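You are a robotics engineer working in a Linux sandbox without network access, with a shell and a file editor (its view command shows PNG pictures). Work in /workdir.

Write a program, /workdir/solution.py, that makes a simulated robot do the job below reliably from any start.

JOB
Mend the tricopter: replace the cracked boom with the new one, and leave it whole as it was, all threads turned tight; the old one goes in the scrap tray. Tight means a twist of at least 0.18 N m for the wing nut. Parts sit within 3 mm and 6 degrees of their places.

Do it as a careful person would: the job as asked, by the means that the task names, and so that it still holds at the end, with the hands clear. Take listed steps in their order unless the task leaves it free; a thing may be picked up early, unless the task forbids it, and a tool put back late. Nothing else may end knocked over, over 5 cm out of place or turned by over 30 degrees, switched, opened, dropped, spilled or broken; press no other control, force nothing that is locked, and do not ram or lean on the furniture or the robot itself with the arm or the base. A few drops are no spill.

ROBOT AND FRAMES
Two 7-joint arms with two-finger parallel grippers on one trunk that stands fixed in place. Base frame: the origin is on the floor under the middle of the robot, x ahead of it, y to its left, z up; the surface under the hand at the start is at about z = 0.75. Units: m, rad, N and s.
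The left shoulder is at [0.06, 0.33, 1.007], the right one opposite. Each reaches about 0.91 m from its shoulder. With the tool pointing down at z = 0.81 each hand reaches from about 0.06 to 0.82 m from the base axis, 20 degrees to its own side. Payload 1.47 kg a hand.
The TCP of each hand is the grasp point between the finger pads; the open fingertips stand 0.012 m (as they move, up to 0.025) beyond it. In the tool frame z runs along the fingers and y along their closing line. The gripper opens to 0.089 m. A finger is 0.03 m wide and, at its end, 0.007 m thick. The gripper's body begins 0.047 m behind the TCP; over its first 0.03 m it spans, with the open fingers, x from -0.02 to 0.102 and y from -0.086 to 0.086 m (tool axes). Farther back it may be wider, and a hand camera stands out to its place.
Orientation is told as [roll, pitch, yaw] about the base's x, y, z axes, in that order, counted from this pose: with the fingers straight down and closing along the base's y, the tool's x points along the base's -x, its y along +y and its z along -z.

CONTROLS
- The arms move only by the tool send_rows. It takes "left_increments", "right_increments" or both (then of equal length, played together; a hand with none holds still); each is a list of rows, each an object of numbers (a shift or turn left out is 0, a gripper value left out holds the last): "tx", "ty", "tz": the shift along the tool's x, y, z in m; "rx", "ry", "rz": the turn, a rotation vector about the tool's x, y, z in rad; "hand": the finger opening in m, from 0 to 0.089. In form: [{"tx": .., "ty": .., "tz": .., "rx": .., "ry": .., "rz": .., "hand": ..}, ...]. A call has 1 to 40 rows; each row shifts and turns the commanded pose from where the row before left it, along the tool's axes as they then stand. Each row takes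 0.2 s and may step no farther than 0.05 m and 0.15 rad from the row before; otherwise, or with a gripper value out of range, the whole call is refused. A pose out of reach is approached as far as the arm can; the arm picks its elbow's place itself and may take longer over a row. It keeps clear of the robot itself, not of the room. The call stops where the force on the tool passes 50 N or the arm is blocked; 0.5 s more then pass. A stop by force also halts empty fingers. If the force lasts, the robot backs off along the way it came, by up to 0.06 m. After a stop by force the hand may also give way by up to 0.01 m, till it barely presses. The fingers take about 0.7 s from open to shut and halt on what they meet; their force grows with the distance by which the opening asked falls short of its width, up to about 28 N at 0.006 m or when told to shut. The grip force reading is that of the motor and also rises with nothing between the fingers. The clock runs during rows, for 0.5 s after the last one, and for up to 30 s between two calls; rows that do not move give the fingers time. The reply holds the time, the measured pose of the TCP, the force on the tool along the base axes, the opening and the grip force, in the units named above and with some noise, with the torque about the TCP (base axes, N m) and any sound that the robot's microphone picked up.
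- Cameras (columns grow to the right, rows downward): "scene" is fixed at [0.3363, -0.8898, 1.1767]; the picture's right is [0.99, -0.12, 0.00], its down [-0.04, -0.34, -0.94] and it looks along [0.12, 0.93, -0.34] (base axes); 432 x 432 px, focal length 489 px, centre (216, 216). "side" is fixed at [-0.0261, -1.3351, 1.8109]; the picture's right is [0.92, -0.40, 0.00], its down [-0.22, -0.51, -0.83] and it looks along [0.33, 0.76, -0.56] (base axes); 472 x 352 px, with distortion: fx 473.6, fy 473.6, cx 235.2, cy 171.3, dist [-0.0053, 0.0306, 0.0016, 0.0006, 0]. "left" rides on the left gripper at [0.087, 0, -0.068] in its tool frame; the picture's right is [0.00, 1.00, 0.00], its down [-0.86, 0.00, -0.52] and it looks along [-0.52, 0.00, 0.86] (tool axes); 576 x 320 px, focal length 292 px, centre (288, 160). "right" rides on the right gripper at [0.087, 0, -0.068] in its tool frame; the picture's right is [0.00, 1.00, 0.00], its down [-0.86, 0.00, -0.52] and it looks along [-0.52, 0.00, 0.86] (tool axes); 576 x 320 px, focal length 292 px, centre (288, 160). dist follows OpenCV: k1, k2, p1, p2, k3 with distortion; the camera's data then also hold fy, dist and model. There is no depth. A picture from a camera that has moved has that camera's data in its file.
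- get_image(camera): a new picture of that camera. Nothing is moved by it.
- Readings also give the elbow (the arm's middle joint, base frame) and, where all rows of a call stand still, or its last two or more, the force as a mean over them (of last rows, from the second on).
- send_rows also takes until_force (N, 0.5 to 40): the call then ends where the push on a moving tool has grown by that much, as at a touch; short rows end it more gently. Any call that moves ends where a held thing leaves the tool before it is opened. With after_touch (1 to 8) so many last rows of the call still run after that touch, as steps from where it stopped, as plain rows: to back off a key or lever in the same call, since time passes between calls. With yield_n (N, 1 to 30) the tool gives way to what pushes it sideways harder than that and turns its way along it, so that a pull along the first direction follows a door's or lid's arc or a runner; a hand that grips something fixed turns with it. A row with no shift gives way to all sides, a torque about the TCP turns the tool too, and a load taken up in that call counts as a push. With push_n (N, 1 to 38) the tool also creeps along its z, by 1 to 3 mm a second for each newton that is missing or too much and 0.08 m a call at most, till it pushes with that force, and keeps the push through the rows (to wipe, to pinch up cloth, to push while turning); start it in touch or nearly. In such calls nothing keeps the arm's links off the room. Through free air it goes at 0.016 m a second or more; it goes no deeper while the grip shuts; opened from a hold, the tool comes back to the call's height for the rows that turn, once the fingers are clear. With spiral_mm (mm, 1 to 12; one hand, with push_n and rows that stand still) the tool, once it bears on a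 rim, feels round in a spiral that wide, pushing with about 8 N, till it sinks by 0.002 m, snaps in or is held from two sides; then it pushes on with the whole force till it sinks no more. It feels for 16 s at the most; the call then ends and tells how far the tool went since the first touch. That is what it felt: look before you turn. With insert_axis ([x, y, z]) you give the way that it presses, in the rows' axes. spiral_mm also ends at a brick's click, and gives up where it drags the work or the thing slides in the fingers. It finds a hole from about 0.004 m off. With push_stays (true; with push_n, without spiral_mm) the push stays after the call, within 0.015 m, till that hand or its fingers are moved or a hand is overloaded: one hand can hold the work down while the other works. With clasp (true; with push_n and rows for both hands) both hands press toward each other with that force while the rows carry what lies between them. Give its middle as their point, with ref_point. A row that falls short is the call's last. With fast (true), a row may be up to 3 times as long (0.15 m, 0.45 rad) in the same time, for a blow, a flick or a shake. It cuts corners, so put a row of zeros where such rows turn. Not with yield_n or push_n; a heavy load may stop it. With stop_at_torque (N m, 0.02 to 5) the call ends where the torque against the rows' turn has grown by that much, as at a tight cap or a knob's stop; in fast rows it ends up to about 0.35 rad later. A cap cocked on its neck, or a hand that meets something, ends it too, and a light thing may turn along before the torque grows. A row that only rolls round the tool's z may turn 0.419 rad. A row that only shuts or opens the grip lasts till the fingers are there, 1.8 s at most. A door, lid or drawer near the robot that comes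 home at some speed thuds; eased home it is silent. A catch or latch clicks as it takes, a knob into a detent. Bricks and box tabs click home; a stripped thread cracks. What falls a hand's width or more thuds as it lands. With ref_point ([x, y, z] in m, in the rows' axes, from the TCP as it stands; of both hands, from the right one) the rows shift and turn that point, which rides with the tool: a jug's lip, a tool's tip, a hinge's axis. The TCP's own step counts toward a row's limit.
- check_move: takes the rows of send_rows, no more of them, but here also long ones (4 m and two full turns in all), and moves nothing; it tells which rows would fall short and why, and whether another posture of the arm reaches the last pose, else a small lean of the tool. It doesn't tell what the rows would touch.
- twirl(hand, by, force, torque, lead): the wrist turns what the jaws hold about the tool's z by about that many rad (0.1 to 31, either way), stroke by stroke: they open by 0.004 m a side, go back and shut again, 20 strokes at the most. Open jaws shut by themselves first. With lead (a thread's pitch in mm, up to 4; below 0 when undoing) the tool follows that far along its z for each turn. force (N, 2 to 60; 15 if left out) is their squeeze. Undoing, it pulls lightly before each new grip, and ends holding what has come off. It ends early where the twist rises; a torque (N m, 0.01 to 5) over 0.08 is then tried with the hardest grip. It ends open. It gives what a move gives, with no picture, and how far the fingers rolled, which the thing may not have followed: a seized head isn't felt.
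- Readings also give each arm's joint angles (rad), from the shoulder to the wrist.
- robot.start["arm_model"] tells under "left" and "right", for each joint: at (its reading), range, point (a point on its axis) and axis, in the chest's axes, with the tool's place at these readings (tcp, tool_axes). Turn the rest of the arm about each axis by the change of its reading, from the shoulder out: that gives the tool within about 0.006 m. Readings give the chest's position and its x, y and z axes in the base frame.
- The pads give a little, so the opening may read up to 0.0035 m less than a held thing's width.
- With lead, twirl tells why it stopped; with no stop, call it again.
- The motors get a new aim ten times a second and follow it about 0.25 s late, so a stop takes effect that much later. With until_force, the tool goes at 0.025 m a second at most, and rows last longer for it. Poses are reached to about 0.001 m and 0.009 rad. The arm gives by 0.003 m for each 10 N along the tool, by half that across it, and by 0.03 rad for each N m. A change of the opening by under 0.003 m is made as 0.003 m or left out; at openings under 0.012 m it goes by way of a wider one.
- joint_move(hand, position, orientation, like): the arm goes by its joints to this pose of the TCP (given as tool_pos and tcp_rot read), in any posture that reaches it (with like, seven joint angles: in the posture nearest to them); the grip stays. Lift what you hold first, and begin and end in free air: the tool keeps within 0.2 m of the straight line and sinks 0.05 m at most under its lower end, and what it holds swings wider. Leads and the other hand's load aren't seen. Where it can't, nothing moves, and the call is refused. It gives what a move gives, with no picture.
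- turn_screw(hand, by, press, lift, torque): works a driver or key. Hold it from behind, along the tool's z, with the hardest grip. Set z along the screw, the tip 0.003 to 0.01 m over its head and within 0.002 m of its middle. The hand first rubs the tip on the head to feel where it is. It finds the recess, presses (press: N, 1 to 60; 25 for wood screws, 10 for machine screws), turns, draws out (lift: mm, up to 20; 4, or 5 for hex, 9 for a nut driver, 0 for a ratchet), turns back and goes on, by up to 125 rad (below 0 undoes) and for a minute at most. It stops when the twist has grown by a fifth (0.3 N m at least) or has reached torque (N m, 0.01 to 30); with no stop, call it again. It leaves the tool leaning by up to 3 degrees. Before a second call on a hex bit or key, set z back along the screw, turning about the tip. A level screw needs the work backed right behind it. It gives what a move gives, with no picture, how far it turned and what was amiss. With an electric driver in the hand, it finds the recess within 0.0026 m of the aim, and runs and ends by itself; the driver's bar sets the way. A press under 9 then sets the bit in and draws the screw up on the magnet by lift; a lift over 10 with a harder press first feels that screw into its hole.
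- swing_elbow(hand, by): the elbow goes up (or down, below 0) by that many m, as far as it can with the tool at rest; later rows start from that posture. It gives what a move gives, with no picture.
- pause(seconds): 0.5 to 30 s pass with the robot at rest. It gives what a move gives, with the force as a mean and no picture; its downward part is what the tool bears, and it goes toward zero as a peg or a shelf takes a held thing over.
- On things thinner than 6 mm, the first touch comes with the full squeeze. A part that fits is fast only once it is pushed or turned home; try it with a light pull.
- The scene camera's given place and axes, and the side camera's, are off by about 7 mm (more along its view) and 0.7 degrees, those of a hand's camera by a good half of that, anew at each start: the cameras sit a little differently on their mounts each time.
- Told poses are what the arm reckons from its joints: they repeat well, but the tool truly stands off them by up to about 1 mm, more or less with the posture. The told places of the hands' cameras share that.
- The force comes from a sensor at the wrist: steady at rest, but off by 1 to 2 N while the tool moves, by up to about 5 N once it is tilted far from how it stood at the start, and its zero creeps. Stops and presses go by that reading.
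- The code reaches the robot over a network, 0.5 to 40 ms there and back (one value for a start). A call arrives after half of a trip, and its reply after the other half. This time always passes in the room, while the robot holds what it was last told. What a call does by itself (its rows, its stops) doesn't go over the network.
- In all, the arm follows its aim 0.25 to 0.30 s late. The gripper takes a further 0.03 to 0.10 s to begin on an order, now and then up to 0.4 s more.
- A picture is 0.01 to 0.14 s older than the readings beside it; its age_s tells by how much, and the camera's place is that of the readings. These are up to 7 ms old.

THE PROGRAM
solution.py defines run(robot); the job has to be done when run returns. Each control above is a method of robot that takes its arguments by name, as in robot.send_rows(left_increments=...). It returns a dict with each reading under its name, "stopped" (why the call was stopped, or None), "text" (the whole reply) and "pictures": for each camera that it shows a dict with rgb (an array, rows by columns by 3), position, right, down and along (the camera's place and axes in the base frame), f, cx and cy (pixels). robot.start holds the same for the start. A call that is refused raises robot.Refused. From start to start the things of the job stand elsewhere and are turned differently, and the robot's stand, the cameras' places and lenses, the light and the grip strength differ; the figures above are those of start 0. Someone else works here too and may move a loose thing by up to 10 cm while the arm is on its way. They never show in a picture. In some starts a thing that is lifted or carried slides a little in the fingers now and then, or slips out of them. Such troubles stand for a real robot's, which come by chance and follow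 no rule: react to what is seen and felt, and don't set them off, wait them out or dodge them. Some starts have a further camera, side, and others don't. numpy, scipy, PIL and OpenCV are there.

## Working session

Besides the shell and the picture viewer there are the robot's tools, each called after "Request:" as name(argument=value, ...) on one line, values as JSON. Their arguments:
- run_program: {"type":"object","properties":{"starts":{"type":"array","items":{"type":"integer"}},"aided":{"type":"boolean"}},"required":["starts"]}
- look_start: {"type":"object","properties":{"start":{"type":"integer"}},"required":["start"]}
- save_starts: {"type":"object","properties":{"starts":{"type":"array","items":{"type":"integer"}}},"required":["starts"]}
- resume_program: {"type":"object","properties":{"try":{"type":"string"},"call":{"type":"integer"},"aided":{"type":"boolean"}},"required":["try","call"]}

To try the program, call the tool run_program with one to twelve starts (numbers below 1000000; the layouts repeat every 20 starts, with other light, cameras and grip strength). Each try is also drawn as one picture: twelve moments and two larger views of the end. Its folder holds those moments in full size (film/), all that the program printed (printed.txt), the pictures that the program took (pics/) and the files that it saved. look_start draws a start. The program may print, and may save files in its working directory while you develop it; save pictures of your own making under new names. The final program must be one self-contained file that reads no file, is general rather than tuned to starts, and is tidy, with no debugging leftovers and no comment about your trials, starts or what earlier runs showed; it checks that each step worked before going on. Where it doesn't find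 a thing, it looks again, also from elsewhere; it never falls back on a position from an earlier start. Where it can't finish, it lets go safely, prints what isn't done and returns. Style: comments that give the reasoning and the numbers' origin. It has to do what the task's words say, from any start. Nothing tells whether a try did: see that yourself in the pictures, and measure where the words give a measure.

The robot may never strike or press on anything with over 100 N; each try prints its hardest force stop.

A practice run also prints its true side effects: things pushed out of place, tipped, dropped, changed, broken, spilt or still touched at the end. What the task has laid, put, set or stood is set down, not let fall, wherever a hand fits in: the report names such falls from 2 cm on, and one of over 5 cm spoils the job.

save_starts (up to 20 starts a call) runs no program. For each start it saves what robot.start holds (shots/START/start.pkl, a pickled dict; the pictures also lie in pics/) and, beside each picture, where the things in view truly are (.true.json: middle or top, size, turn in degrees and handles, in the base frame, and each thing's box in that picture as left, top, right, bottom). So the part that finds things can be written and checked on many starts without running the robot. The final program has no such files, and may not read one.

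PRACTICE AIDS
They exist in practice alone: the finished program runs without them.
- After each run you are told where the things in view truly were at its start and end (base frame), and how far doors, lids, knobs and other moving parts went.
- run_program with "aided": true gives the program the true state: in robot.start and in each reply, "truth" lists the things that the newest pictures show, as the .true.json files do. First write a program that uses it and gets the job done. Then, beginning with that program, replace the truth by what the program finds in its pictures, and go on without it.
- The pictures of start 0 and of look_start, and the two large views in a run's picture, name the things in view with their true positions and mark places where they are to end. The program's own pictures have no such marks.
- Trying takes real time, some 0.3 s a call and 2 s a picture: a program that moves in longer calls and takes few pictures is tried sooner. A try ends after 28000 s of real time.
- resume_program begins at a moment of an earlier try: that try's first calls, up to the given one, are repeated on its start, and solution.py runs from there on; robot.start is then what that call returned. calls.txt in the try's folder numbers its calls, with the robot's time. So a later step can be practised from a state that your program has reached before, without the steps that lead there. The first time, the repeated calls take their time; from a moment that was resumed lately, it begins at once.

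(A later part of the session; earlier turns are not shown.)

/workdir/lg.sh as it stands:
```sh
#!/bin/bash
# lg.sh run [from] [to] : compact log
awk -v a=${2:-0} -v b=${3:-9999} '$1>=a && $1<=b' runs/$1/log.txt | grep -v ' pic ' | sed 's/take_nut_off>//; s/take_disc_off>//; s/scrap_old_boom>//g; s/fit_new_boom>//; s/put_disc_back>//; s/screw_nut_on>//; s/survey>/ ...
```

```bash
cd /workdir && W=170 ./lg.sh 030_start24
```

```text
 1 172 r fetch>reach_for 1 p [0.4619,-0.3505,0.8553] y 3.1 q7 -0.012 F [-0.2,-0.3,-0.2] T 0.0 g 0.03 
 2 172 r fetch>reach_for 1 p [0.4619,-0.3502,0.8551] y 3.1 q7 0.002 F [-0.2,-0.1,-0.1] T 0.0 g 0.03 
 3 172 spy wing nut (([ 0.4622,-0.3716, 0.7582]),-163.4,(0.0)) err [-2.8 10.4] 1.6 tilt 90 z [0.75,0.766]
 4 175 r fetch>reach_for 9 p [0.4666,-0.3877,0.8553] y 1.855 q7 1.15 F [-0.3,-0.1,-0.2] T 0.0 g 0.0479 
 6 176 spy wing nut (([ 0.4623,-0.3715, 0.7582]),-164.6,(0.0)) err [-2.7 10.5] 0.4 tilt 90 z [0.75,0.766]
 7 177 r fetch>reach_for 2 p [0.4662,-0.3872,0.8283] y 1.84 q7 1.164 F [0.3,0.0,-0.2] T 0.01 g 0.0479 
 8 180 r fetch>reach_for 12 p [0.4664,-0.3872,0.7767] y 1.84 q7 1.15 F [-0.1,-0.2,0.0] T 0.0 g 0.0479 
 9 181 r fetch 1 p [0.4665,-0.3872,0.7768] y 1.84 q7 1.15 F [-0.09,-0.17,0.15] T 0.0 g 0.0347 
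 10 183 r fetch>stand_up>lift 9 p [0.4663,-0.3873,0.8438] y 1.84 q7 1.166 F [-0.1,-0.2,-0.5] T -0.01 g 0.0347 Q [-0.1 0. -0.1 2.4 -0. 0.7] 
 11 185 r fetch>stand_up 5 p [0.5345,-0.4853,0.8436] y 1.995 q7 0.803 F [0.0,-0.2,-0.4] T -0.01 g 0.0347 Q [-0.2 0.3 -0.1 2.1 0. 0.8] 
 13 188 r fetch>stand_up 9 p [0.5342,-0.4855,0.8254] y 2.009 q7 2.674 F [-2.6,-0.4,-1.3] T 0.33 g 0.0347 Q [ 0.5 0.4 -0.5 2.4 -1.7 0.9] 
 15 198 r fetch>stand_up 40 p [0.5345,-0.4852,0.7763] y 2.007 q7 2.808 F [-2.3,-0.6,-0.7] T 0.34 g 0.0347 Q [ 0.4 0.5 -0.4 2.3 -1.7 0.8] STOP stopped in row 40 (right han
 16 199 r fetch>stand_up 1 p [0.5345,-0.4852,0.7763] y 2.007 q7 2.808 F [-2.37,-0.55,-1.02] T 0.34 g 0.0578 Q [ 0.4 0.5 -0.4 2.3 -1.7 0.8] 
 17 199 check every row is in reach
 18 201 r fetch>stand_up 7 p [0.5154,-0.444,0.8166] y 2.007 q7 2.7 F [-2.5,-0.5,-1.2] T 0.33 g 0.0578 Q [ 0.5 0.4 -0.4 2.4 -1.6 0.9] 
 19 201 check every row is in reach
 20 203 r fetch>stand_up 9 p [0.535,-0.4845,0.8849] y 2.0 q7 0.764 F [-0.3,-0.4,-0.1] T 0.01 g 0.0578 Q [ 0. 0.2 -0.3 2.1 0.1 0.9] 
 22 204 spy wing nut (([ 0.5382,-0.4938, 0.7502]),24.2,(1.0)) err [ 0.2 -0.8] -0.8 tilt 0 z [0.75,0.771]
 23 208 r fetch>reach_for 12 p [0.538,-0.4937,0.8547] y -2.721 q7 -0.787 F [-0.5,-0.2,0.1] T 0.0 g 0.0297 
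 25 209 spy wing nut (([ 0.5387,-0.4931, 0.7502]),24.7,(1.0)) err [ 0.7 -0.1] -0.3 tilt 0 z [0.75,0.771]
 26 210 r fetch>reach_for 2 p [0.5389,-0.4931,0.8282] y -2.714 q7 -0.801 F [-0.1,-0.1,-0.5] T 0.0 g 0.0297 
 27 212 r fetch>reach_for 10 p [0.5388,-0.4932,0.7868] y -2.714 q7 -0.815 F [-0.2,-0.3,-0.1] T 0.01 g 0.0297 
 28 212 spy wing nut (([ 0.5381,-0.4928, 0.7502]),24.7,(1.0)) err [0.1 0.2] -0.3 tilt 0 z [0.75,0.771]
 29 213 r fetch>reach_for 1 p [0.538,-0.4924,0.7871] y -2.705 q7 -0.834 F [-0.2,-0.4,-0.3] T 0.0 g 0.0297 
 30 214 r fetch 1 p [0.538,-0.4923,0.7871] y -2.705 q7 -0.834 F [-0.26,-0.34,-0.27] T 0.0 g 0.004 
 30 214 inside wing nut [ 0.3331 0. -36.8563] -3.141592653589793
```

View /workdir/runs/030_start24/film.png

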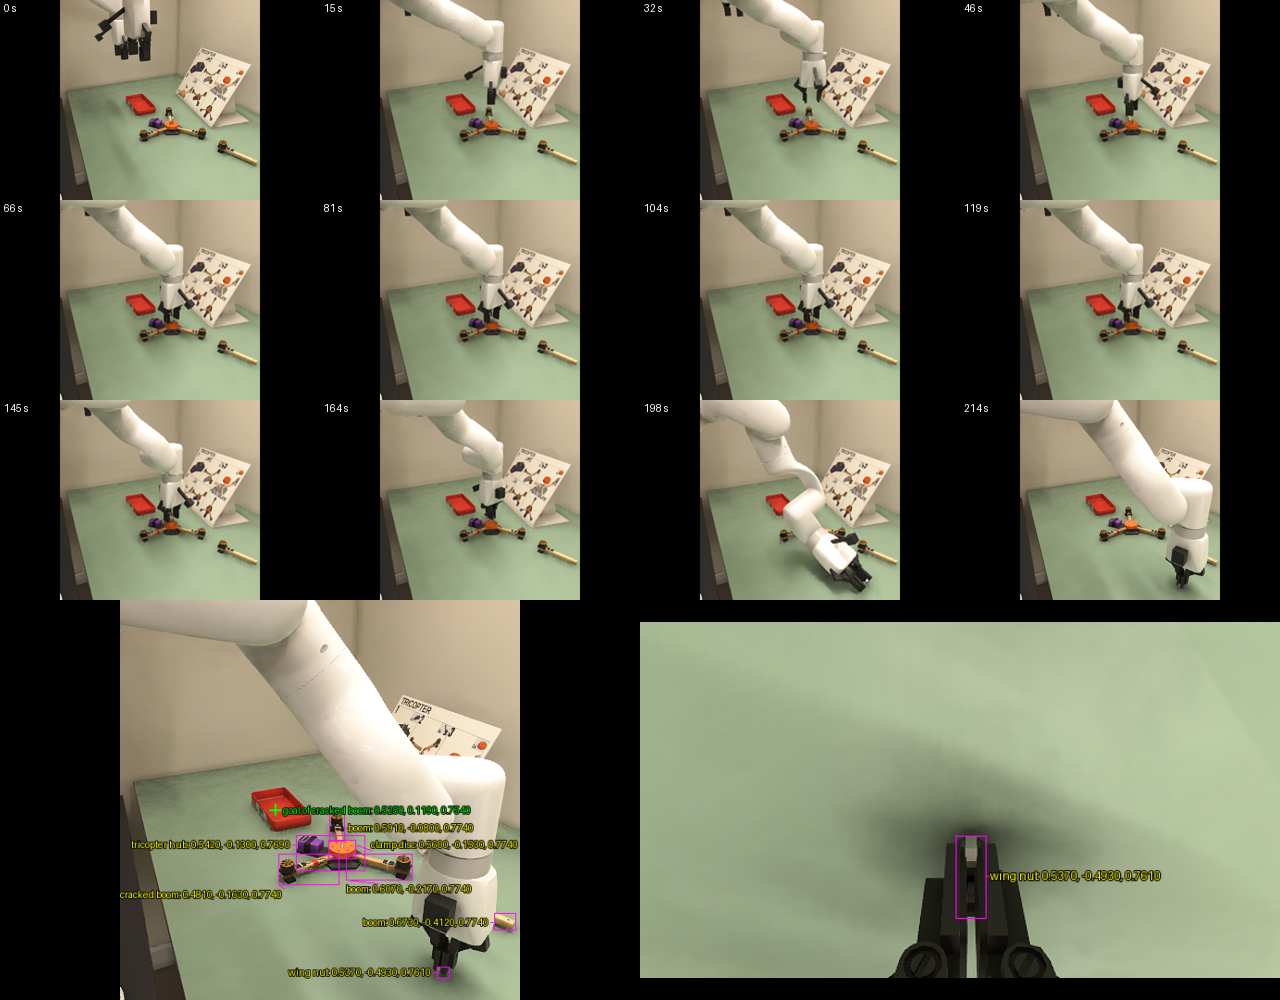

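```bash
cd /workdir && wc -l see.py arm.py job.py dev.py && cat see.py
```

```text
  675 see.py
  179 arm.py
  783 job.py
   64 dev.py
 1701 total
import math
from collections import namedtuple

import cv2
import numpy as np
from scipy import ndimage
from scipy.optimize import least_squares
from scipy.spatial.transform import Rotation

# ---------------------------------------------------------------- frames

FLIP = np.diag([-1.0, 1.0, -1.0])      # tool axes at roll = pitch = yaw = 0
UP = np.array([0.0, 0.0, 1.0])
THIRD = 2 * math.pi / 3


def wrap(angle, period=2 * math.pi):
    return (angle + period / 2) % period - period / 2


def heading(yaw):
    return np.array([math.cos(yaw), math.sin(yaw), 0.0])


def at(p, z):
    return np.array([p[0], p[1], z], float)


def apart(a, b):
    return math.hypot(a[0] - b[0], a[1] - b[1])


def frame(p, yaw=0.0, pitch=0.0, roll=0.0):
    T = np.eye(4)
    T[:3, :3] = Rotation.from_euler('xyz', [roll, pitch, yaw]).as_matrix()
    T[:3, 3] = p
    return T


def place(T, points):
    return np.asarray(points, float) @ T[:3, :3].T + T[:3, 3]


def origin(T):
    return T[:3, 3].copy()


def yaw_of(T):
    return math.atan2(T[1, 0], T[0, 0])


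def shifted(T, shift):
    return frame(shift) @ T


def raised(T, z):
    return shifted(T, (z - T[2, 3]) * UP)


def relative(A, B):
    return np.linalg.inv(A) @ B


def nudged(T, x):
    """T shifted over the table by x[0], x[1] and turned about the vertical by x[2]."""
    c, s = math.cos(x[2]), math.sin(x[2])
    N = T.copy()
    N[:2, :3] = np.array([[c, -s], [s, c]]) @ T[:2, :3]
    N[:2, 3] += x[:2]
    return N


def box(xs, ys, zs):
    return np.array([(x, y, z) for x in xs for y in ys for z in zs], float)


def ring(radius, z, n, x=0.0, phase=0.0):
    a = phase + np.arange(n) * 2 * math.pi / n
    return np.stack([x + radius * np.cos(a), radius * np.sin(a), np.full(n, float(z))], 1)


def drum(radius, zs, n=16, x=0.0, phase=0.0):
    return np.vstack([ring(radius, z, n, x, phase) for z in zs])


# ---------------------------------------------------------------- the parts

PLATE = drum(0.050, (0.0, 0.006), 6, phase=math.pi / 6)
PIN_R = 0.021
WOOD = box((-0.009, 0.074), (-0.006, 0.006), (0.006, 0.018))
NECK = box((0.074, 0.099), (-0.006, 0.006), (0.006, 0.022))
MOTOR = drum(0.014, (0.019, 0.038), 12, x=0.111)
FOOT = box((0.099, 0.123), (-0.017, 0.017), (0.0, 0.006))
BOOM = (WOOD, NECK, MOTOR, FOOT)
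RIVET = np.array([0.0, 0.0, 0.018])
DISC = drum(0.0275, (0.0, 0.012))
DOTS = ring(0.0198, 0.012, 6)
TRAY = box((-0.1, 0.1), (-0.05, 0.05), (0.0, 0.03))
TRAY_WALLS = [box((-0.1, 0.1), (0.046 * s, 0.05 * s), (0.0, 0.03)) for s in (-1, 1)] + \
    [box((0.096 * s, 0.1 * s), (-0.05, 0.05), (0.0, 0.03)) for s in (-1, 1)]
BATTERY = place(frame((0, 0, 0), -THIRD / 2), box((0.046, 0.1), (-0.02, 0.02), (0.0, 0.032)))
GUIDES = [place(frame((0, 0, 0), k * THIRD), box((0.012, 0.05), (-0.01, 0.01), (0.0, 0.013))) for k in range(3)]
HUB = [PLATE, BATTERY, drum(0.004, (0.0, 0.038), 8), *GUIDES]


def lying(side):
    """A boom on its side rests on its inner end, the foot's edge and the motor."""
    return frame((0, 0, 0.006), 0, -0.085) @ frame((0, 0, 0), roll=side * 1.66) @ frame((0, 0, -0.012))


# ---------------------------------------------------------------- pictures

CLIPPED = 249
CELL = 0.005
GRID = np.stack(np.meshgrid(np.arange(0.1, 1.05, CELL), np.arange(-0.8, 0.7, CELL), [0.0], indexing='ij'), -1)[:, :, 0]


def depth(mask):
    return cv2.distanceTransform(np.pad(mask, 1).astype(np.uint8), cv2.DIST_L2, 5)[1:-1, 1:-1] * CELL


def morph(mask, kind, size):
    return cv2.morphologyEx(mask.astype(np.uint8), kind, np.ones((size, size))) > 0


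def local_mean(layer, mask, sigma, default):
    def spread(a):
        small = cv2.GaussianBlur(cv2.resize(np.float32(a), None, fx=0.125, fy=0.125, interpolation=cv2.INTER_AREA), (0, 0), sigma / 8)
        return cv2.resize(small, layer.shape[::-1])
    return (spread(layer * mask) + 0.01 * default) / (spread(mask) + 0.01)


class View:
    def __init__(self, picture, mount, gap):
        self.f = picture['f']
        self.centre = np.array([picture['cx'], picture['cy']])
        self.told = np.array(picture['position']), np.array([picture[k] for k in ('right', 'down', 'along')]).T
        self.remount(mount)
        rgb = np.array(picture['rgb'], np.float32)
        self.open = ~self.fingers(gap, rgb.shape[:2])
        r, g, b = rgb.transpose(2, 0, 1)
        greenish = (g > r) & (g > 1.05 * b) & (g > 50) & (g < CLIPPED)
        tint = np.median(rgb[greenish] / g[greenish, None], 0) if greenish.sum() > 2000 else np.float32([0.87, 1.0, 0.81])
        blown = r >= CLIPPED
        self.glare = np.minimum(r, g) >= CLIPPED
        g[:] = np.where((g >= CLIPPED) & ~blown, np.maximum(g, r / tint[0]), g)
        cloth = (abs(r - tint[0] * g) < 0.06 * g) & (abs(b - tint[2] * g) < 0.06 * g) & (g > 50) & self.open
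        light = local_mean(g, cloth, 40, np.median(g[cloth]) if cloth.any() else 155)
        self.norm = rgb / (light[..., None] * tint * np.float32([1.2, 1.0, 1.09]))
        r, g, b = cv2.GaussianBlur(self.norm, (0, 0), 0.7).transpose(2, 0, 1) + 0.01
        yellowish = blown & (b < 0.85 * g)
        r = np.where(blown, np.maximum(r, g), r)
        sat, hue = (r - b) / r, (g - b) / np.maximum(r - b, 1e-3)
        green = (g - r) / np.maximum(g, 0.3) / 0.167
        self.table = (green > 0.55) & (abs(b / g - 0.917) < 0.1) & (g > 0.33)
        vivid = (r - b > 0.1) | yellowish
        self.wood = (vivid & (sat > 0.2) & (hue > 0.46) & (hue < 0.95)) | (yellowish & (g > 0.9))
        self.red = vivid & ((sat > 0.42) | blown & (sat > 0.25)) & (hue <= 0.04 + 0.2 * sat)
        self.orange = (vivid & (sat > 0.42) & (hue <= 0.46) | yellowish & (g < 1.1)) & ~self.red
        self.purple = (b > 1.35 * g) & (r > 1.1 * g) & (b > 0.3)
        plain = ~(self.table | vivid | self.purple | self.glare) & self.open
        self.dark = plain & (g < 0.6)
        self.pale = plain & (g > 0.45) & (abs(green) < 0.55)
        self.timber = self.wood | self.glare
        self.washed_out = np.mean(light * tint[0] > 0.85 * CLIPPED)

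    def remount(self, mount):
        p, axes = self.told
        self.eye = p + axes @ mount[:3]
        self.axes = axes @ Rotation.from_rotvec(mount[3:]).as_matrix()

    def fingers(self, gap, shape):
        axes = np.array([[0.0, 1.0, 0.0], [-0.8559, 0.0, -0.5172], [-0.5172, 0.0, 0.8559]]).T
        mask = np.zeros(shape, np.uint8)
        for s in (-1, 1):
            inner = gap / 2 - 0.003
            for part in (box((-0.018, 0.018), (s * inner, s * (inner + 0.021)), (-0.04, fingertip(gap) + 0.003)),
                         box((-0.018, 0.018), (s * inner, s * (inner + 0.036)), (-0.045, fingertip(gap) - 0.03))):
                q = (part - (0.087, 0.0, -0.068)) @ axes
                uv = self.centre + self.f * q[:, :2] / q[:, 2:]
                cv2.fillConvexPoly(mask, cv2.convexHull(uv.astype(np.int32)), 1)
        return mask > 0

    def pixels(self, points):
        q = (np.asarray(points) - self.eye) @ self.axes
        return self.centre + self.f * q[..., :2] / np.maximum(q[..., 2:], 0.02)

    def onto(self, uv, z):
        d = (np.asarray(uv, float) - self.centre) / self.f
        d = np.concatenate([d, np.ones_like(d[..., :1])], -1) @ self.axes.T
        return self.eye + d * (z - self.eye[2]) / np.minimum(d[..., 2:], -0.05)

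    def sample(self, layer, uv, border=cv2.BORDER_CONSTANT):
        uv = np.asarray(uv, np.float32)
        flat = uv.reshape(-1, uv.shape[-2], 2)
        out = cv2.remap(np.asarray(layer, np.float32), flat[..., 0], flat[..., 1], cv2.INTER_LINEAR, borderMode=border)
        return out.reshape(uv.shape[:-1])

    def share(self, layer, points):
        return float(self.sample(layer, self.pixels(points)).mean())

    def on_table(self, points):
        return self.share(self.table & self.open, points) / max(0.25, self.share(self.open, points))

    def patch(self, centre, half, step):
        s = np.arange(-round(half / step), round(half / step) + 1) * step
        points = np.stack([*np.meshgrid(centre[0] + s, centre[1] + s), np.full((len(s), len(s)), centre[2])], -1)
        return points, self.pixels(points)

    def plan(self, layer, z):
        return self.sample(layer, self.pixels(GRID + z * UP))

    def hull(self, points):
        uv = self.pixels(points)
        return uv, cv2.convexHull(uv.astype(np.float32), returnPoints=False)[:, 0]


def fingertip(gap):
    swing = 0.0355 - (0.089 - gap) / 2
    return math.sqrt(0.055 ** 2 - swing ** 2) - 0.030


def blobs(mask, least):
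    n, labels, stats, _ = cv2.connectedComponentsWithStats(mask.astype(np.uint8))
    return [np.argwhere(labels == i)[:, ::-1] for i in range(1, n) if stats[i, cv2.CC_STAT_AREA] >= least]


class Evidence:
    """A map of +1 for and -1 against a part, ready to be summed over outlines."""

    def __init__(self, view, weight):
        self.view = view
        padded = np.pad(np.asarray(weight, np.float32), 1)
        self.sums = np.cumsum(padded, 1)

    def polygon(self, uv):
        step = np.roll(uv, -1, 0) - uv
        n = int(min(60, max(3, np.abs(step[:, 1]).max() / 2)))
        t = (np.arange(n)[:, None] + 0.5) / n
        rim = uv[:, None] + t * step[:, None] + (0.5, 1.0)
        return float(self.view.sample(self.sums, rim, cv2.BORDER_REPLICATE).mean(1) @ step[:, 1])

    def __call__(self, points):
        uv, hull = self.view.hull(points)
        return self.polygon(uv[hull])


def climb(score, start, steps, rounds, move=nudged):
    """Pattern search: try a step each way in each direction, halve the steps when none helps."""
    x, steps = np.zeros(len(steps)), np.diag(steps)
    best = score(start)
    for _ in range(rounds):
        for _ in range(25):
            before = best
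            for step in (*steps, *-steps):
                value = score(move(start, x + step))
                if value > best + 1e-6:
                    best, x = value, x + step
            if best == before:
                break
        steps = steps / 2
    return best, move(start, x)


def edges(view, layer, corners, T, reach, contrast, keep):
    uv, hull = view.hull(place(T, corners))
    points, normals = [], []
    for a, b in zip(hull, np.roll(hull, -1)):
        side = uv[b] - uv[a]
        n = int(min(60, np.linalg.norm(side) / 3))
        if n > 2:
            t = (np.arange(1, n - 1)[:, None] + 0.5) / n
            points.append(corners[a] + t * (corners[b] - corners[a]))
            normals.append(np.tile(np.array([side[1], -side[0]]) / np.linalg.norm(side), (len(t), 1)))
    if not points:
        return np.zeros((0, 3)), np.zeros((0, 2)), np.zeros((0, 2))
    points, normals = np.vstack(points), np.vstack(normals)
    uv = view.pixels(place(T, points))
    s = np.arange(-reach - 3, reach + 3.1, 0.5)
    profile = view.sample(layer, uv[:, None] + s[:, None] * normals[:, None])
    fall = profile[:, :-6] - profile[:, 6:]
    peak = fall[:, 3:-3].argmax(1) + 3
    top = fall[np.arange(len(fall)), peak]
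    weight = np.clip(fall - 0.6 * top[:, None], 1e-9, None) * (abs(np.arange(fall.shape[1]) - peak[:, None]) <= 4)
    found = uv + (weight @ s[3:-3] / weight.sum(1))[:, None] * normals
    inside = (np.abs(found - view.centre) < view.centre - 5).all(1)
    good = (top > contrast) & inside & keep(points, found, normals)
    return points[good], normals[good], found[good]


def edge_misses(view, T, found):
    points, normals, uv = found
    return ((view.pixels(place(T, points)) - uv) * normals).sum(1)


def solve(misses, x, scale=0.01):
    return least_squares(misses, x, x_scale=scale, loss='cauchy', f_scale=0.7).x


def outline(view, T, parts, border=0):
    mask = np.zeros(np.add(view.table.shape, 2 * border), np.uint8)
    for part in parts:
        uv, hull = view.hull(place(T, part))
        cv2.fillConvexPoly(mask, np.round(np.clip(uv[hull], -2000, 2000) + border).astype(np.int32), 1)
    return mask > 0


def filled(view, layer, T, parts):
    mask = outline(view, T, parts) & view.open
    return (layer & mask).sum() / max(1, mask.sum())


def shown(view, T, parts):
    return (outline(view, T, parts) & view.open).sum() / max(1, outline(view, T, parts, 300).sum())


def snugness(view, T, parts, margin=0.008):
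    """Overlap of a part's outline with what is not table near it."""
    mask = outline(view, T, parts)
    near = morph(mask, cv2.MORPH_DILATE, 2 * round(margin * view.f / np.linalg.norm(view.eye - origin(T))) + 1)
    mask, thing = mask & view.open, ~view.table & view.open & near
    return (mask & thing).sum() / max(1, (mask | thing).sum())


# ---- clamp disc

def find_dots(view, near):
    points, uv = view.patch(near, 0.042, 0.0004)
    red = cv2.GaussianBlur(view.sample(view.norm[..., 0] + view.norm[..., 1], uv), (0, 0), 1.0)
    orange = view.sample(view.orange, uv)
    shifts = [(round(10 * math.sin(a)), round(10 * math.cos(a))) for a in np.arange(12) * math.pi / 6]
    around = np.min([np.roll(red, s, (0, 1)) for s in shifts], 0)
    within = np.min([np.roll(orange, s, (0, 1)) for s in shifts], 0) > 0.5
    dip = cv2.GaussianBlur(np.clip(1 - red / np.maximum(around, 0.1), 0, 0.3) * within, (0, 0), 2.0)
    dots = []
    for i, j in np.argwhere((dip == cv2.dilate(dip, np.ones((9, 9)))) & (dip > 0.03)):
        if 8 < min(i, j) and max(i, j) < len(red) - 9:
            window = np.s_[i - 8:i + 9, j - 8:j + 9]
            weight = around[i, j] - red[window]
            weight = np.clip(weight - 0.35 * weight.max(), 1e-9, None)
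            dots.append((weight[..., None] * points[window]).sum((0, 1)) / weight.sum())
    dots = np.array(dots)
    best = (3.0, None)
    for a in dots:
        for b in dots:
            for steps in (1, 2, 3):
                chord, half = b - a, steps * math.pi / 6
                c = (a + b) / 2 + np.cross(UP, chord) / 2 / math.tan(half)
                if abs(apart(a, c) / DOTS[0, 0] - 1) > 0.2 or apart(c, near) > 0.016:
                    continue
                T = frame(c - (0, 0, DOTS[0, 2]), math.atan2(a[1] - c[1], a[0] - c[0]))
                gaps = np.linalg.norm(place(T, ring(apart(a, c), DOTS[0, 2], 6))[:, None] - dots, axis=2)
                hit = gaps.min(1) < 0.0025
                score = hit.sum() - 100 * gaps.min(1)[hit].sum()
                if score > best[0]:
                    best = score, (T, DOTS[hit], view.pixels(dots[gaps.argmin(1)[hit]]))
    return best[1]


def orange_spots(view, z):
    """Middles of the orange patches that have the disc's size if they lie at height z."""
    found = []
    for blob in blobs(cv2.morphologyEx(view.orange.astype(np.uint8), cv2.MORPH_OPEN, np.ones((3, 3))), 120):
        (x, y), radius = cv2.minEnclosingCircle(view.onto(blob, z)[:, :2].astype(np.float32) * 1000)
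        if 20 < radius < 42:
            found.append(np.array([x / 1000, y / 1000, z]))
    return found


def find_disc(view, z, prior=None):
    """The disc lying flat with its underside at z: (pose, dots of the model, their pixels)."""
    for near in orange_spots(view, z + 0.01) + ([] if prior is None else [origin(prior)]):
        found = find_dots(view, at(near, z + DOTS[0, 2]))
        if found:
            T, dots, uv = found
            T = nudged(T, solve(lambda x: (view.pixels(place(nudged(T, x), dots)) - uv).ravel(), np.zeros(3)))
            return T, dots, uv
    return None


# ---- booms

def boom_score(view):
    wood = Evidence(view, 1.0 * (view.timber | view.red) + 0.6 * view.pale - (view.table | view.purple | view.orange & ~view.wood) - 0.4 * view.dark)
    black = Evidence(view, 0.4 * view.open + 0.5 * view.dark - 1.4 * (view.table | view.purple))

    def score(T):
        return wood(place(T, WOOD)) + sum(share * black(place(T, part)) for part, share in
                                          ((NECK, 0.6), (MOTOR, 0.8), (FOOT, 0.4)))
    return score


def boom_nudged(T, x):
    """Along and across the boom, turning about its middle, which keeps the search's directions apart."""
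    u = heading(yaw_of(T))
    v = np.cross(UP, u)
    return nudged(T, [*(x[0] * u + (x[1] - 0.055 * x[2]) * v)[:2], x[2]])


def boom_quality(view, T):
    if shown(view, T, BOOM) < 0.8 or filled(view, view.timber, T, [WOOD]) < 0.15 or filled(view, view.red, T, BOOM) > 0.15:
        return 0.0
    colours = filled(view, view.timber | view.pale | view.red, T, [WOOD]) + filled(view, view.dark, T, [NECK, MOTOR, FOOT])
    return snugness(view, T, BOOM) * min(1.0, 0.4 + 0.5 * colours) - 0.04 * (not upright(T))


def find_booms(view, z, wanted=lambda p: True):
    """Booms that stand or lie at height z, as (snugness, pose), the best first."""
    score, found = boom_score(view), []
    sticks = blobs(morph(view.timber | view.red, cv2.MORPH_CLOSE, 5), 60) + blobs(morph(view.open & ~view.table, cv2.MORPH_OPEN, 3), 200)
    for blob in sticks:
        points = view.onto(blob, z + 0.015)
        middle = points.mean(0)
        spread, axes = np.linalg.eigh(np.cov(points[:, :2].T))
        length, width = np.sqrt(12 * np.maximum(spread[::-1], 0))
        if not (0.028 < length < 0.21 and width < 0.07 and length > 1.8 * width and wanted(middle)) or \
                view.share(view.table, at(middle, z) + ring(0.05, 0, 24)) < 0.2:
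            continue
        tries = []
        for yaw in math.atan2(axes[1, 1], axes[0, 1]) + np.array([0, math.pi]):
            for rest in (np.eye(4), lying(1), lying(-1)):
                seeds = [frame(at(middle - s * heading(yaw), z), yaw) @ rest for s in np.arange(0.0, 0.1, 0.008)]
                _, T = climb(score, max(seeds, key=score), (0.004, 0.004, 0.06), 4, boom_nudged)
                tries.append((boom_quality(view, T), T))
        found.append(max(tries, key=lambda t: t[0]))
    return sorted(found, key=lambda f: -f[0])


def upright(T):
    return T[2, 2] > 0.9


def find_rivet(view, T, half=0.006):
    """Pixel of the rivet: a spot 4 mm wide that differs from the even, wooden ring round it."""
    step = 0.00025
    points, uv = view.patch(place(T, RIVET), half + 0.004, step)
    colour = np.stack([view.sample(view.norm[..., c], uv) for c in range(3)], -1)
    r = np.hypot(*np.meshgrid(*[np.arange(-16, 17) * step] * 2))

    def mean(layer, kernel):
        return cv2.filter2D(layer, -1, np.float32(kernel / kernel.sum()))
    rim, core = abs(r - 0.0035) < 0.0004, r < 0.0018
    around = mean(colour, rim)
    uneven = np.sqrt(np.abs(mean(colour ** 2, rim) - around ** 2).sum(2))
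    differs = np.sqrt(np.abs(mean(colour ** 2, core) - 2 * around * mean(colour, core) + around ** 2).sum(2))
    wooden = mean(view.sample(view.timber | (view.pale & (view.norm[..., 0] > 0.85)), uv), rim) > 0.8
    score = ((differs - 2 * uneven) * wooden / (around[..., 0] + 0.1))[16:-16, 16:-16]
    if score.max() < 0.08:
        return None
    i, j = np.array(np.unravel_index(score.argmax(), score.shape)) + 16
    window = np.s_[i - 16:i + 17, j - 16:j + 17]
    weight = np.clip(np.linalg.norm(colour[window] - around[i, j], axis=2) / differs[i, j] - 0.25, 0, 0.4) * (r < 0.0032)
    return view.pixels((weight[..., None] * points[window]).sum((0, 1)) / weight.sum())


def fit_boom(view, T):
    """An upright boom near T: its line by its outline, its place along that line by the rivet."""
    _, T = climb(boom_score(view), T, (0.002, 0.002, 0.03), 4, boom_nudged)
    uv = find_rivet(view, T, 0.008)
    if uv is None:
        return None
    rivet, motor = view.onto(uv, T[2, 3] + RIVET[2]), place(T, (0.09, 0, 0))
    return frame(at(rivet, T[2, 3]), math.atan2(motor[1] - rivet[1], motor[0] - rivet[0]))


# ---- hub

def seat(hub, k=0):
    return hub @ frame((0, 0, 0), k * THIRD) @ frame((PIN_R, 0, 0))


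def fit_hub(view, T):
    def keep(points, uv, normals):
        return (view.sample(view.table, uv + 4 * normals) > 0.5) & \
            (view.sample(view.dark | view.pale, uv - 3 * normals) > 0.5)
    x = np.zeros(3)
    for reach in (6, 3):
        found = edges(view, -view.norm[..., 1], PLATE, nudged(T, x), reach, 0.1, keep)
        x = solve(lambda x: np.r_[edge_misses(view, nudged(T, x), found), x / (0.01, 0.01, 0.2)], x)
    T = nudged(T, x)
    on_edge = found[0][abs(edge_misses(view, T, found)) < 1]
    sides = np.round(np.arctan2(on_edge[:, 1], on_edge[:, 0]) / (math.pi / 3)).astype(int) % 6
    return T if len(on_edge) >= 15 and (np.bincount(sides) >= 3).sum() >= 3 else None


def stick(first, last):
    return np.linspace((first, 0, 0.017), (last, 0, 0.017), 30)


def cracked(view, T):
    return view.share(view.red, place(T, stick(0.015, 0.07))) > 0.06


def taken(view, T):
    flanks = np.vstack([stick(0.04, 0.07) + (0, y, -0.005) for y in (-0.018, 0.018)])
    return view.share(view.timber | view.red | view.pale, place(T, stick(0.03, 0.07))) > 0.5 and \
        filled(view, view.wood, T, [WOOD]) > 0.12 and view.on_table(place(T, flanks)) > 0.3


def find_hub(view, z, prior=None):
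    wood = Evidence(view, 1.0 * (view.timber | view.red) + 0.6 * view.pale - view.table - view.purple)
    plate = Evidence(view, 1.0 * (view.open & ~view.table) - view.table)

    def score(T):
        return plate(place(T, PLATE)) + sum(wood(place(seat(T, k), WOOD)) for k in range(3))
    inside = depth(morph(view.plan(view.open & ~(view.table | view.red | view.purple), z + 0.01) > 0.5, cv2.MORPH_CLOSE, 5))
    while inside.max() > 0.028:
        middle = GRID[np.unravel_index(inside.argmax(), inside.shape)]
        inside[np.linalg.norm(GRID - middle, axis=2) < 0.08] = 0
        if view.share(view.table, at(middle, z) + ring(0.085, 0, 36)) < 0.25:
            continue
        tries = [climb(score, frame(at(middle, z), yaw), (0.008, 0.008, 0.1), 2) for yaw in np.arange(6) * THIRD / 6]
        _, T = climb(score, max(tries, key=lambda t: t[0])[1], (0.002, 0.002, 0.03), 3)
        if snugness(view, T, [PLATE] + [place(seat(np.eye(4), k), WOOD) for k in range(3)]) < 0.55:
            continue
        seats = [k for k in range(3) if taken(view, seat(T, k))]
        if prior is not None and len(seats) >= 2:
            return frame(origin(T), yaw_of(prior) + wrap(yaw_of(T) - yaw_of(prior), THIRD))
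        taped = [k for k in seats if cracked(view, seat(T, k))]
        if len(seats) >= 2 and len(taped) == 1:
            return frame(origin(T), yaw_of(T) + taped[0] * THIRD)
    return None


# ---- tray

def find_tray(view, z, prior=None):
    evidence = Evidence(view, 1.0 * view.red - view.table)

    def score(T):
        return evidence(place(T, TRAY)) - (0 if prior is None else 2000 * apart(origin(T), origin(prior)))
    seeds = [] if prior is None else [prior]
    for blob in blobs(view.red, 600):
        middle = view.onto(blob, z + 0.02).mean(0)
        seeds += [frame(at(middle, z), yaw) for yaw in np.arange(4) * math.pi / 4]
    if not seeds:
        return None
    _, T = max((climb(score, T, (0.02, 0.02, 0.2), 5) for T in seeds), key=lambda t: t[0])
    fits = snugness(view, T, [TRAY], 0.015) > 0.75 and filled(view, view.red, T, [TRAY]) > 0.5
    return T if fits and shown(view, T, [TRAY]) > (0.5 if prior is None else 0.2) else None


# ---- wing nut

def prism(outline, shift):
    """Faces of a convex outline drawn out along shift, each as (corners, outward normal)."""
    sides = [np.array([a, b, b + shift, a + shift]) for a, b in zip(outline, np.roll(outline, -1, 0))]
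    middle, faces = outline.mean(0) + shift / 2, []
    for face in (outline, outline + shift, *sides):
        normal = np.cross(face[1] - face[0], face[2] - face[1])
        faces.append((face, normal * np.sign(normal @ (face[0] - middle)) / np.linalg.norm(normal)))
    return faces


WING = np.array([(7, -2, 3.5), (12.5, -2, 7), (17.6, -2, 13), (17.6, -2, 19.5), (14, -2, 22), (10, -2, 20), (6.7, -2, 12.5)]) / 1000
NUT_SOLIDS = [prism(ring(0.0083, 0, 12), 0.0115 * UP)] + [prism(WING * (side, 1, 1), np.array([0, 0.004, 0])) for side in (-1, 1)]
NUT = np.vstack([face for solid in NUT_SOLIDS for face, _ in solid[:2]])


def greyness(view):
    r, g, b = view.norm.transpose(2, 0, 1) + 0.01
    grey = np.clip(np.minimum(1.25 - 1.5 * (g - r) / g / 0.167, (0.68 - (r - b) / r) / 0.4), 0, 1)
    bright = np.clip((np.minimum(r * 1.2, b * 1.09) - 1.25) / 0.15, 0, 1)
    return np.maximum(np.maximum(grey * ~view.wood, bright) * ~view.purple, view.glare) * view.open


def nut_picture(view, T, corner, size):
    canvas = np.zeros((3 * size, 3 * size), np.uint8)
    eye = (view.eye - origin(T)) @ T[:3, :3]
    for solid in sorted(NUT_SOLIDS, key=lambda s: -np.linalg.norm(s[0][0].mean(0) - eye)):
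        for face, normal in solid:
            ray = face[0] - eye
            if ray @ normal < 0:
                skyward = (ray - 2 * (ray @ normal) * normal) @ T[2, :3] > 0
                inward = normal[0] * face[0, 0] < -0.003 and upright(T)
                uv = (view.pixels(place(T, face)) - corner) * 3 + 1
                cv2.fillConvexPoly(canvas, np.round(uv * 16).astype(np.int32), 255 * int(skyward or inward), shift=4)
    return cv2.resize(canvas, (size, size), interpolation=cv2.INTER_AREA) / 255


def fit_nut(view, grey, seeds):
    uv = np.vstack([view.pixels(place(T, NUT)) for T in seeds])
    corner, size = np.floor(uv.min(0) - 12).astype(int), min(200, int(np.ptp(uv, axis=0).max()) + 24)
    seen = cv2.warpAffine(grey, np.float32([[1, 0, -corner[0]], [0, 1, -corner[1]]]), (size, size))

    def score(T):
        drawn = cv2.GaussianBlur(nut_picture(view, T, corner, size), (0, 0), 0.8)
        return float((drawn * (2 * seen - drawn)).sum())
    tries = [climb(score, T, (0.002, 0.002, 0.15), 2) for T in sorted(seeds, key=score)[-3:]]
    _, T = climb(score, max(tries, key=lambda t: t[0])[1], (0.0005, 0.0005, 0.04), 3)
    uv, hull = view.hull(place(T, NUT))
    near = cv2.fillConvexPoly(np.zeros((size, size), np.uint8), (uv[hull] - corner).astype(np.int32), 1)
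    drawn = nut_picture(view, T, corner, size)
    either = np.maximum(drawn, seen) * morph(near, cv2.MORPH_DILATE, 7)
    return np.minimum(drawn, seen).sum() / max(1.0, either.sum()), T


def standing_nuts(p):
    return [frame(p, yaw) for yaw in np.arange(12) * math.pi / 12]


def lying_nuts(p):
    rests = frame((0, -0.011, 0.008), roll=-math.pi / 2), frame((0, -0.011, 0.013), roll=-2.11)
    return [frame(p, yaw) @ rest for yaw in np.arange(18) * math.pi / 9 for rest in rests]


def bored(view, T):
    rim, bore = (np.median(view.sample(view.norm[..., 1], view.pixels(place(T, ring(r, 0.0115, 16))))) for r in (0.0062, 0.002))
    return bore < 0.8 * rim


def find_nut(view, z, prior=None, wanted=lambda p: True):
    grey = greyness(view)

    def merit(fit):
        quality, T = fit
        around = at(place(T, (0, 0, 0.011)), z + 0.01) + ring(0.024, 0, 24)
        if view.share(view.open, place(T, NUT)) < 0.9 or view.on_table(around) < 0.65 or \
                filled(view, view.dark, T, [solid[0][0] for solid in NUT_SOLIDS] if not upright(T) else [NUT_SOLIDS[0][1][0]]) > 0.45:
            return 0.0
        return quality - 0.17 * (upright(T) and not bored(view, T))
    if prior is not None:
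        fit = fit_nut(view, grey, [prior])
        if merit(fit) > 0.68:
            return fit[1]
    found = []
    for blob in blobs(morph((grey > 0.6) & (view.norm[..., 1] > 0.45), cv2.MORPH_CLOSE, 3), 25):
        points = view.onto(blob, z + 0.012)
        middle = at(np.median(points, 0), z)
        if 0.012 < np.ptp(points, axis=0).max() < 0.05 and wanted(middle) and view.on_table(middle + ring(0.03, 0.01, 24)) > 0.55:
            found += [fit_nut(view, grey, seeds(middle)) for seeds in (standing_nuts, lying_nuts)]
    best = max(found, key=merit, default=None)
    return best[1] if found and merit(best) > 0.62 else None


# ---- a part in any pose

def relief(pieces, points):
    step = points[0, 1, 0] - points[0, 0, 0]
    heights = points[..., 2].copy()
    for piece in pieces:
        corners = np.round((piece[:, :2] - points[0, 0, :2]) / step).astype(np.int32)
        covered = cv2.fillConvexPoly(np.zeros(heights.shape, np.uint8), cv2.convexHull(corners), 1)
        heights = np.maximum(heights, covered * piece[:, 2].max())
    return heights


def carve(views, masks, points, floor):
    levels = np.arange(0.004, 0.056, 0.002)
    votes = np.array([sum(view.sample(mask, view.pixels(points + h * UP)) for view, mask in zip(views, masks))
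                      * (points[..., 2] + h > floor + 0.002) for h in levels])
    labels, count = ndimage.label(votes > len(views) - 1.3)
    for label in np.argsort(-np.bincount(labels.ravel())[1:])[:6] + 1:
        body = labels == label
        level = ((votes - len(views) + 1.5) * body).sum((1, 2)).argmax()
        yield points[body[max(0, level - 4):level + 5].any(0)] + levels[level] * UP


def pinch_for(spots, points, floor):
    middle, best = spots.mean(0), (-np.inf, None, None)
    reach = 0.006 + np.linalg.norm(spots - middle, axis=1).max() / 4
    for yaw in np.arange(18) * math.pi / 18:
        axes = frame((0, 0, 0), yaw)[:3, :2]
        (u, v), (x, y) = ((spots - middle) @ axes).T, np.moveaxis((points - middle) @ axes, -1, 0)
        for along in np.linspace(-reach, reach, 5):
            between = v[abs(u - along) < 0.015]
            if len(between) < 20 or np.ptp(between) > 0.07:
                continue
            across, half = (between.max() + between.min()) / 2, np.ptp(between) / 2
            swept = (abs(x - along) < 0.018) & (abs(abs(y - across) - half - 0.007) < 0.01)
            tips = max(floor[swept].max(initial=0) + 0.002, middle[2] - 0.02)
            merit = min(middle[2] - tips, 0.012) - 0.1 * half - 0.2 * abs(along)
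            if tips < middle[2] and merit > best[0]:
                best = merit, frame(at(middle + axes @ (along, across), tips), yaw), 2 * half + 0.013
    return best[1:]
```

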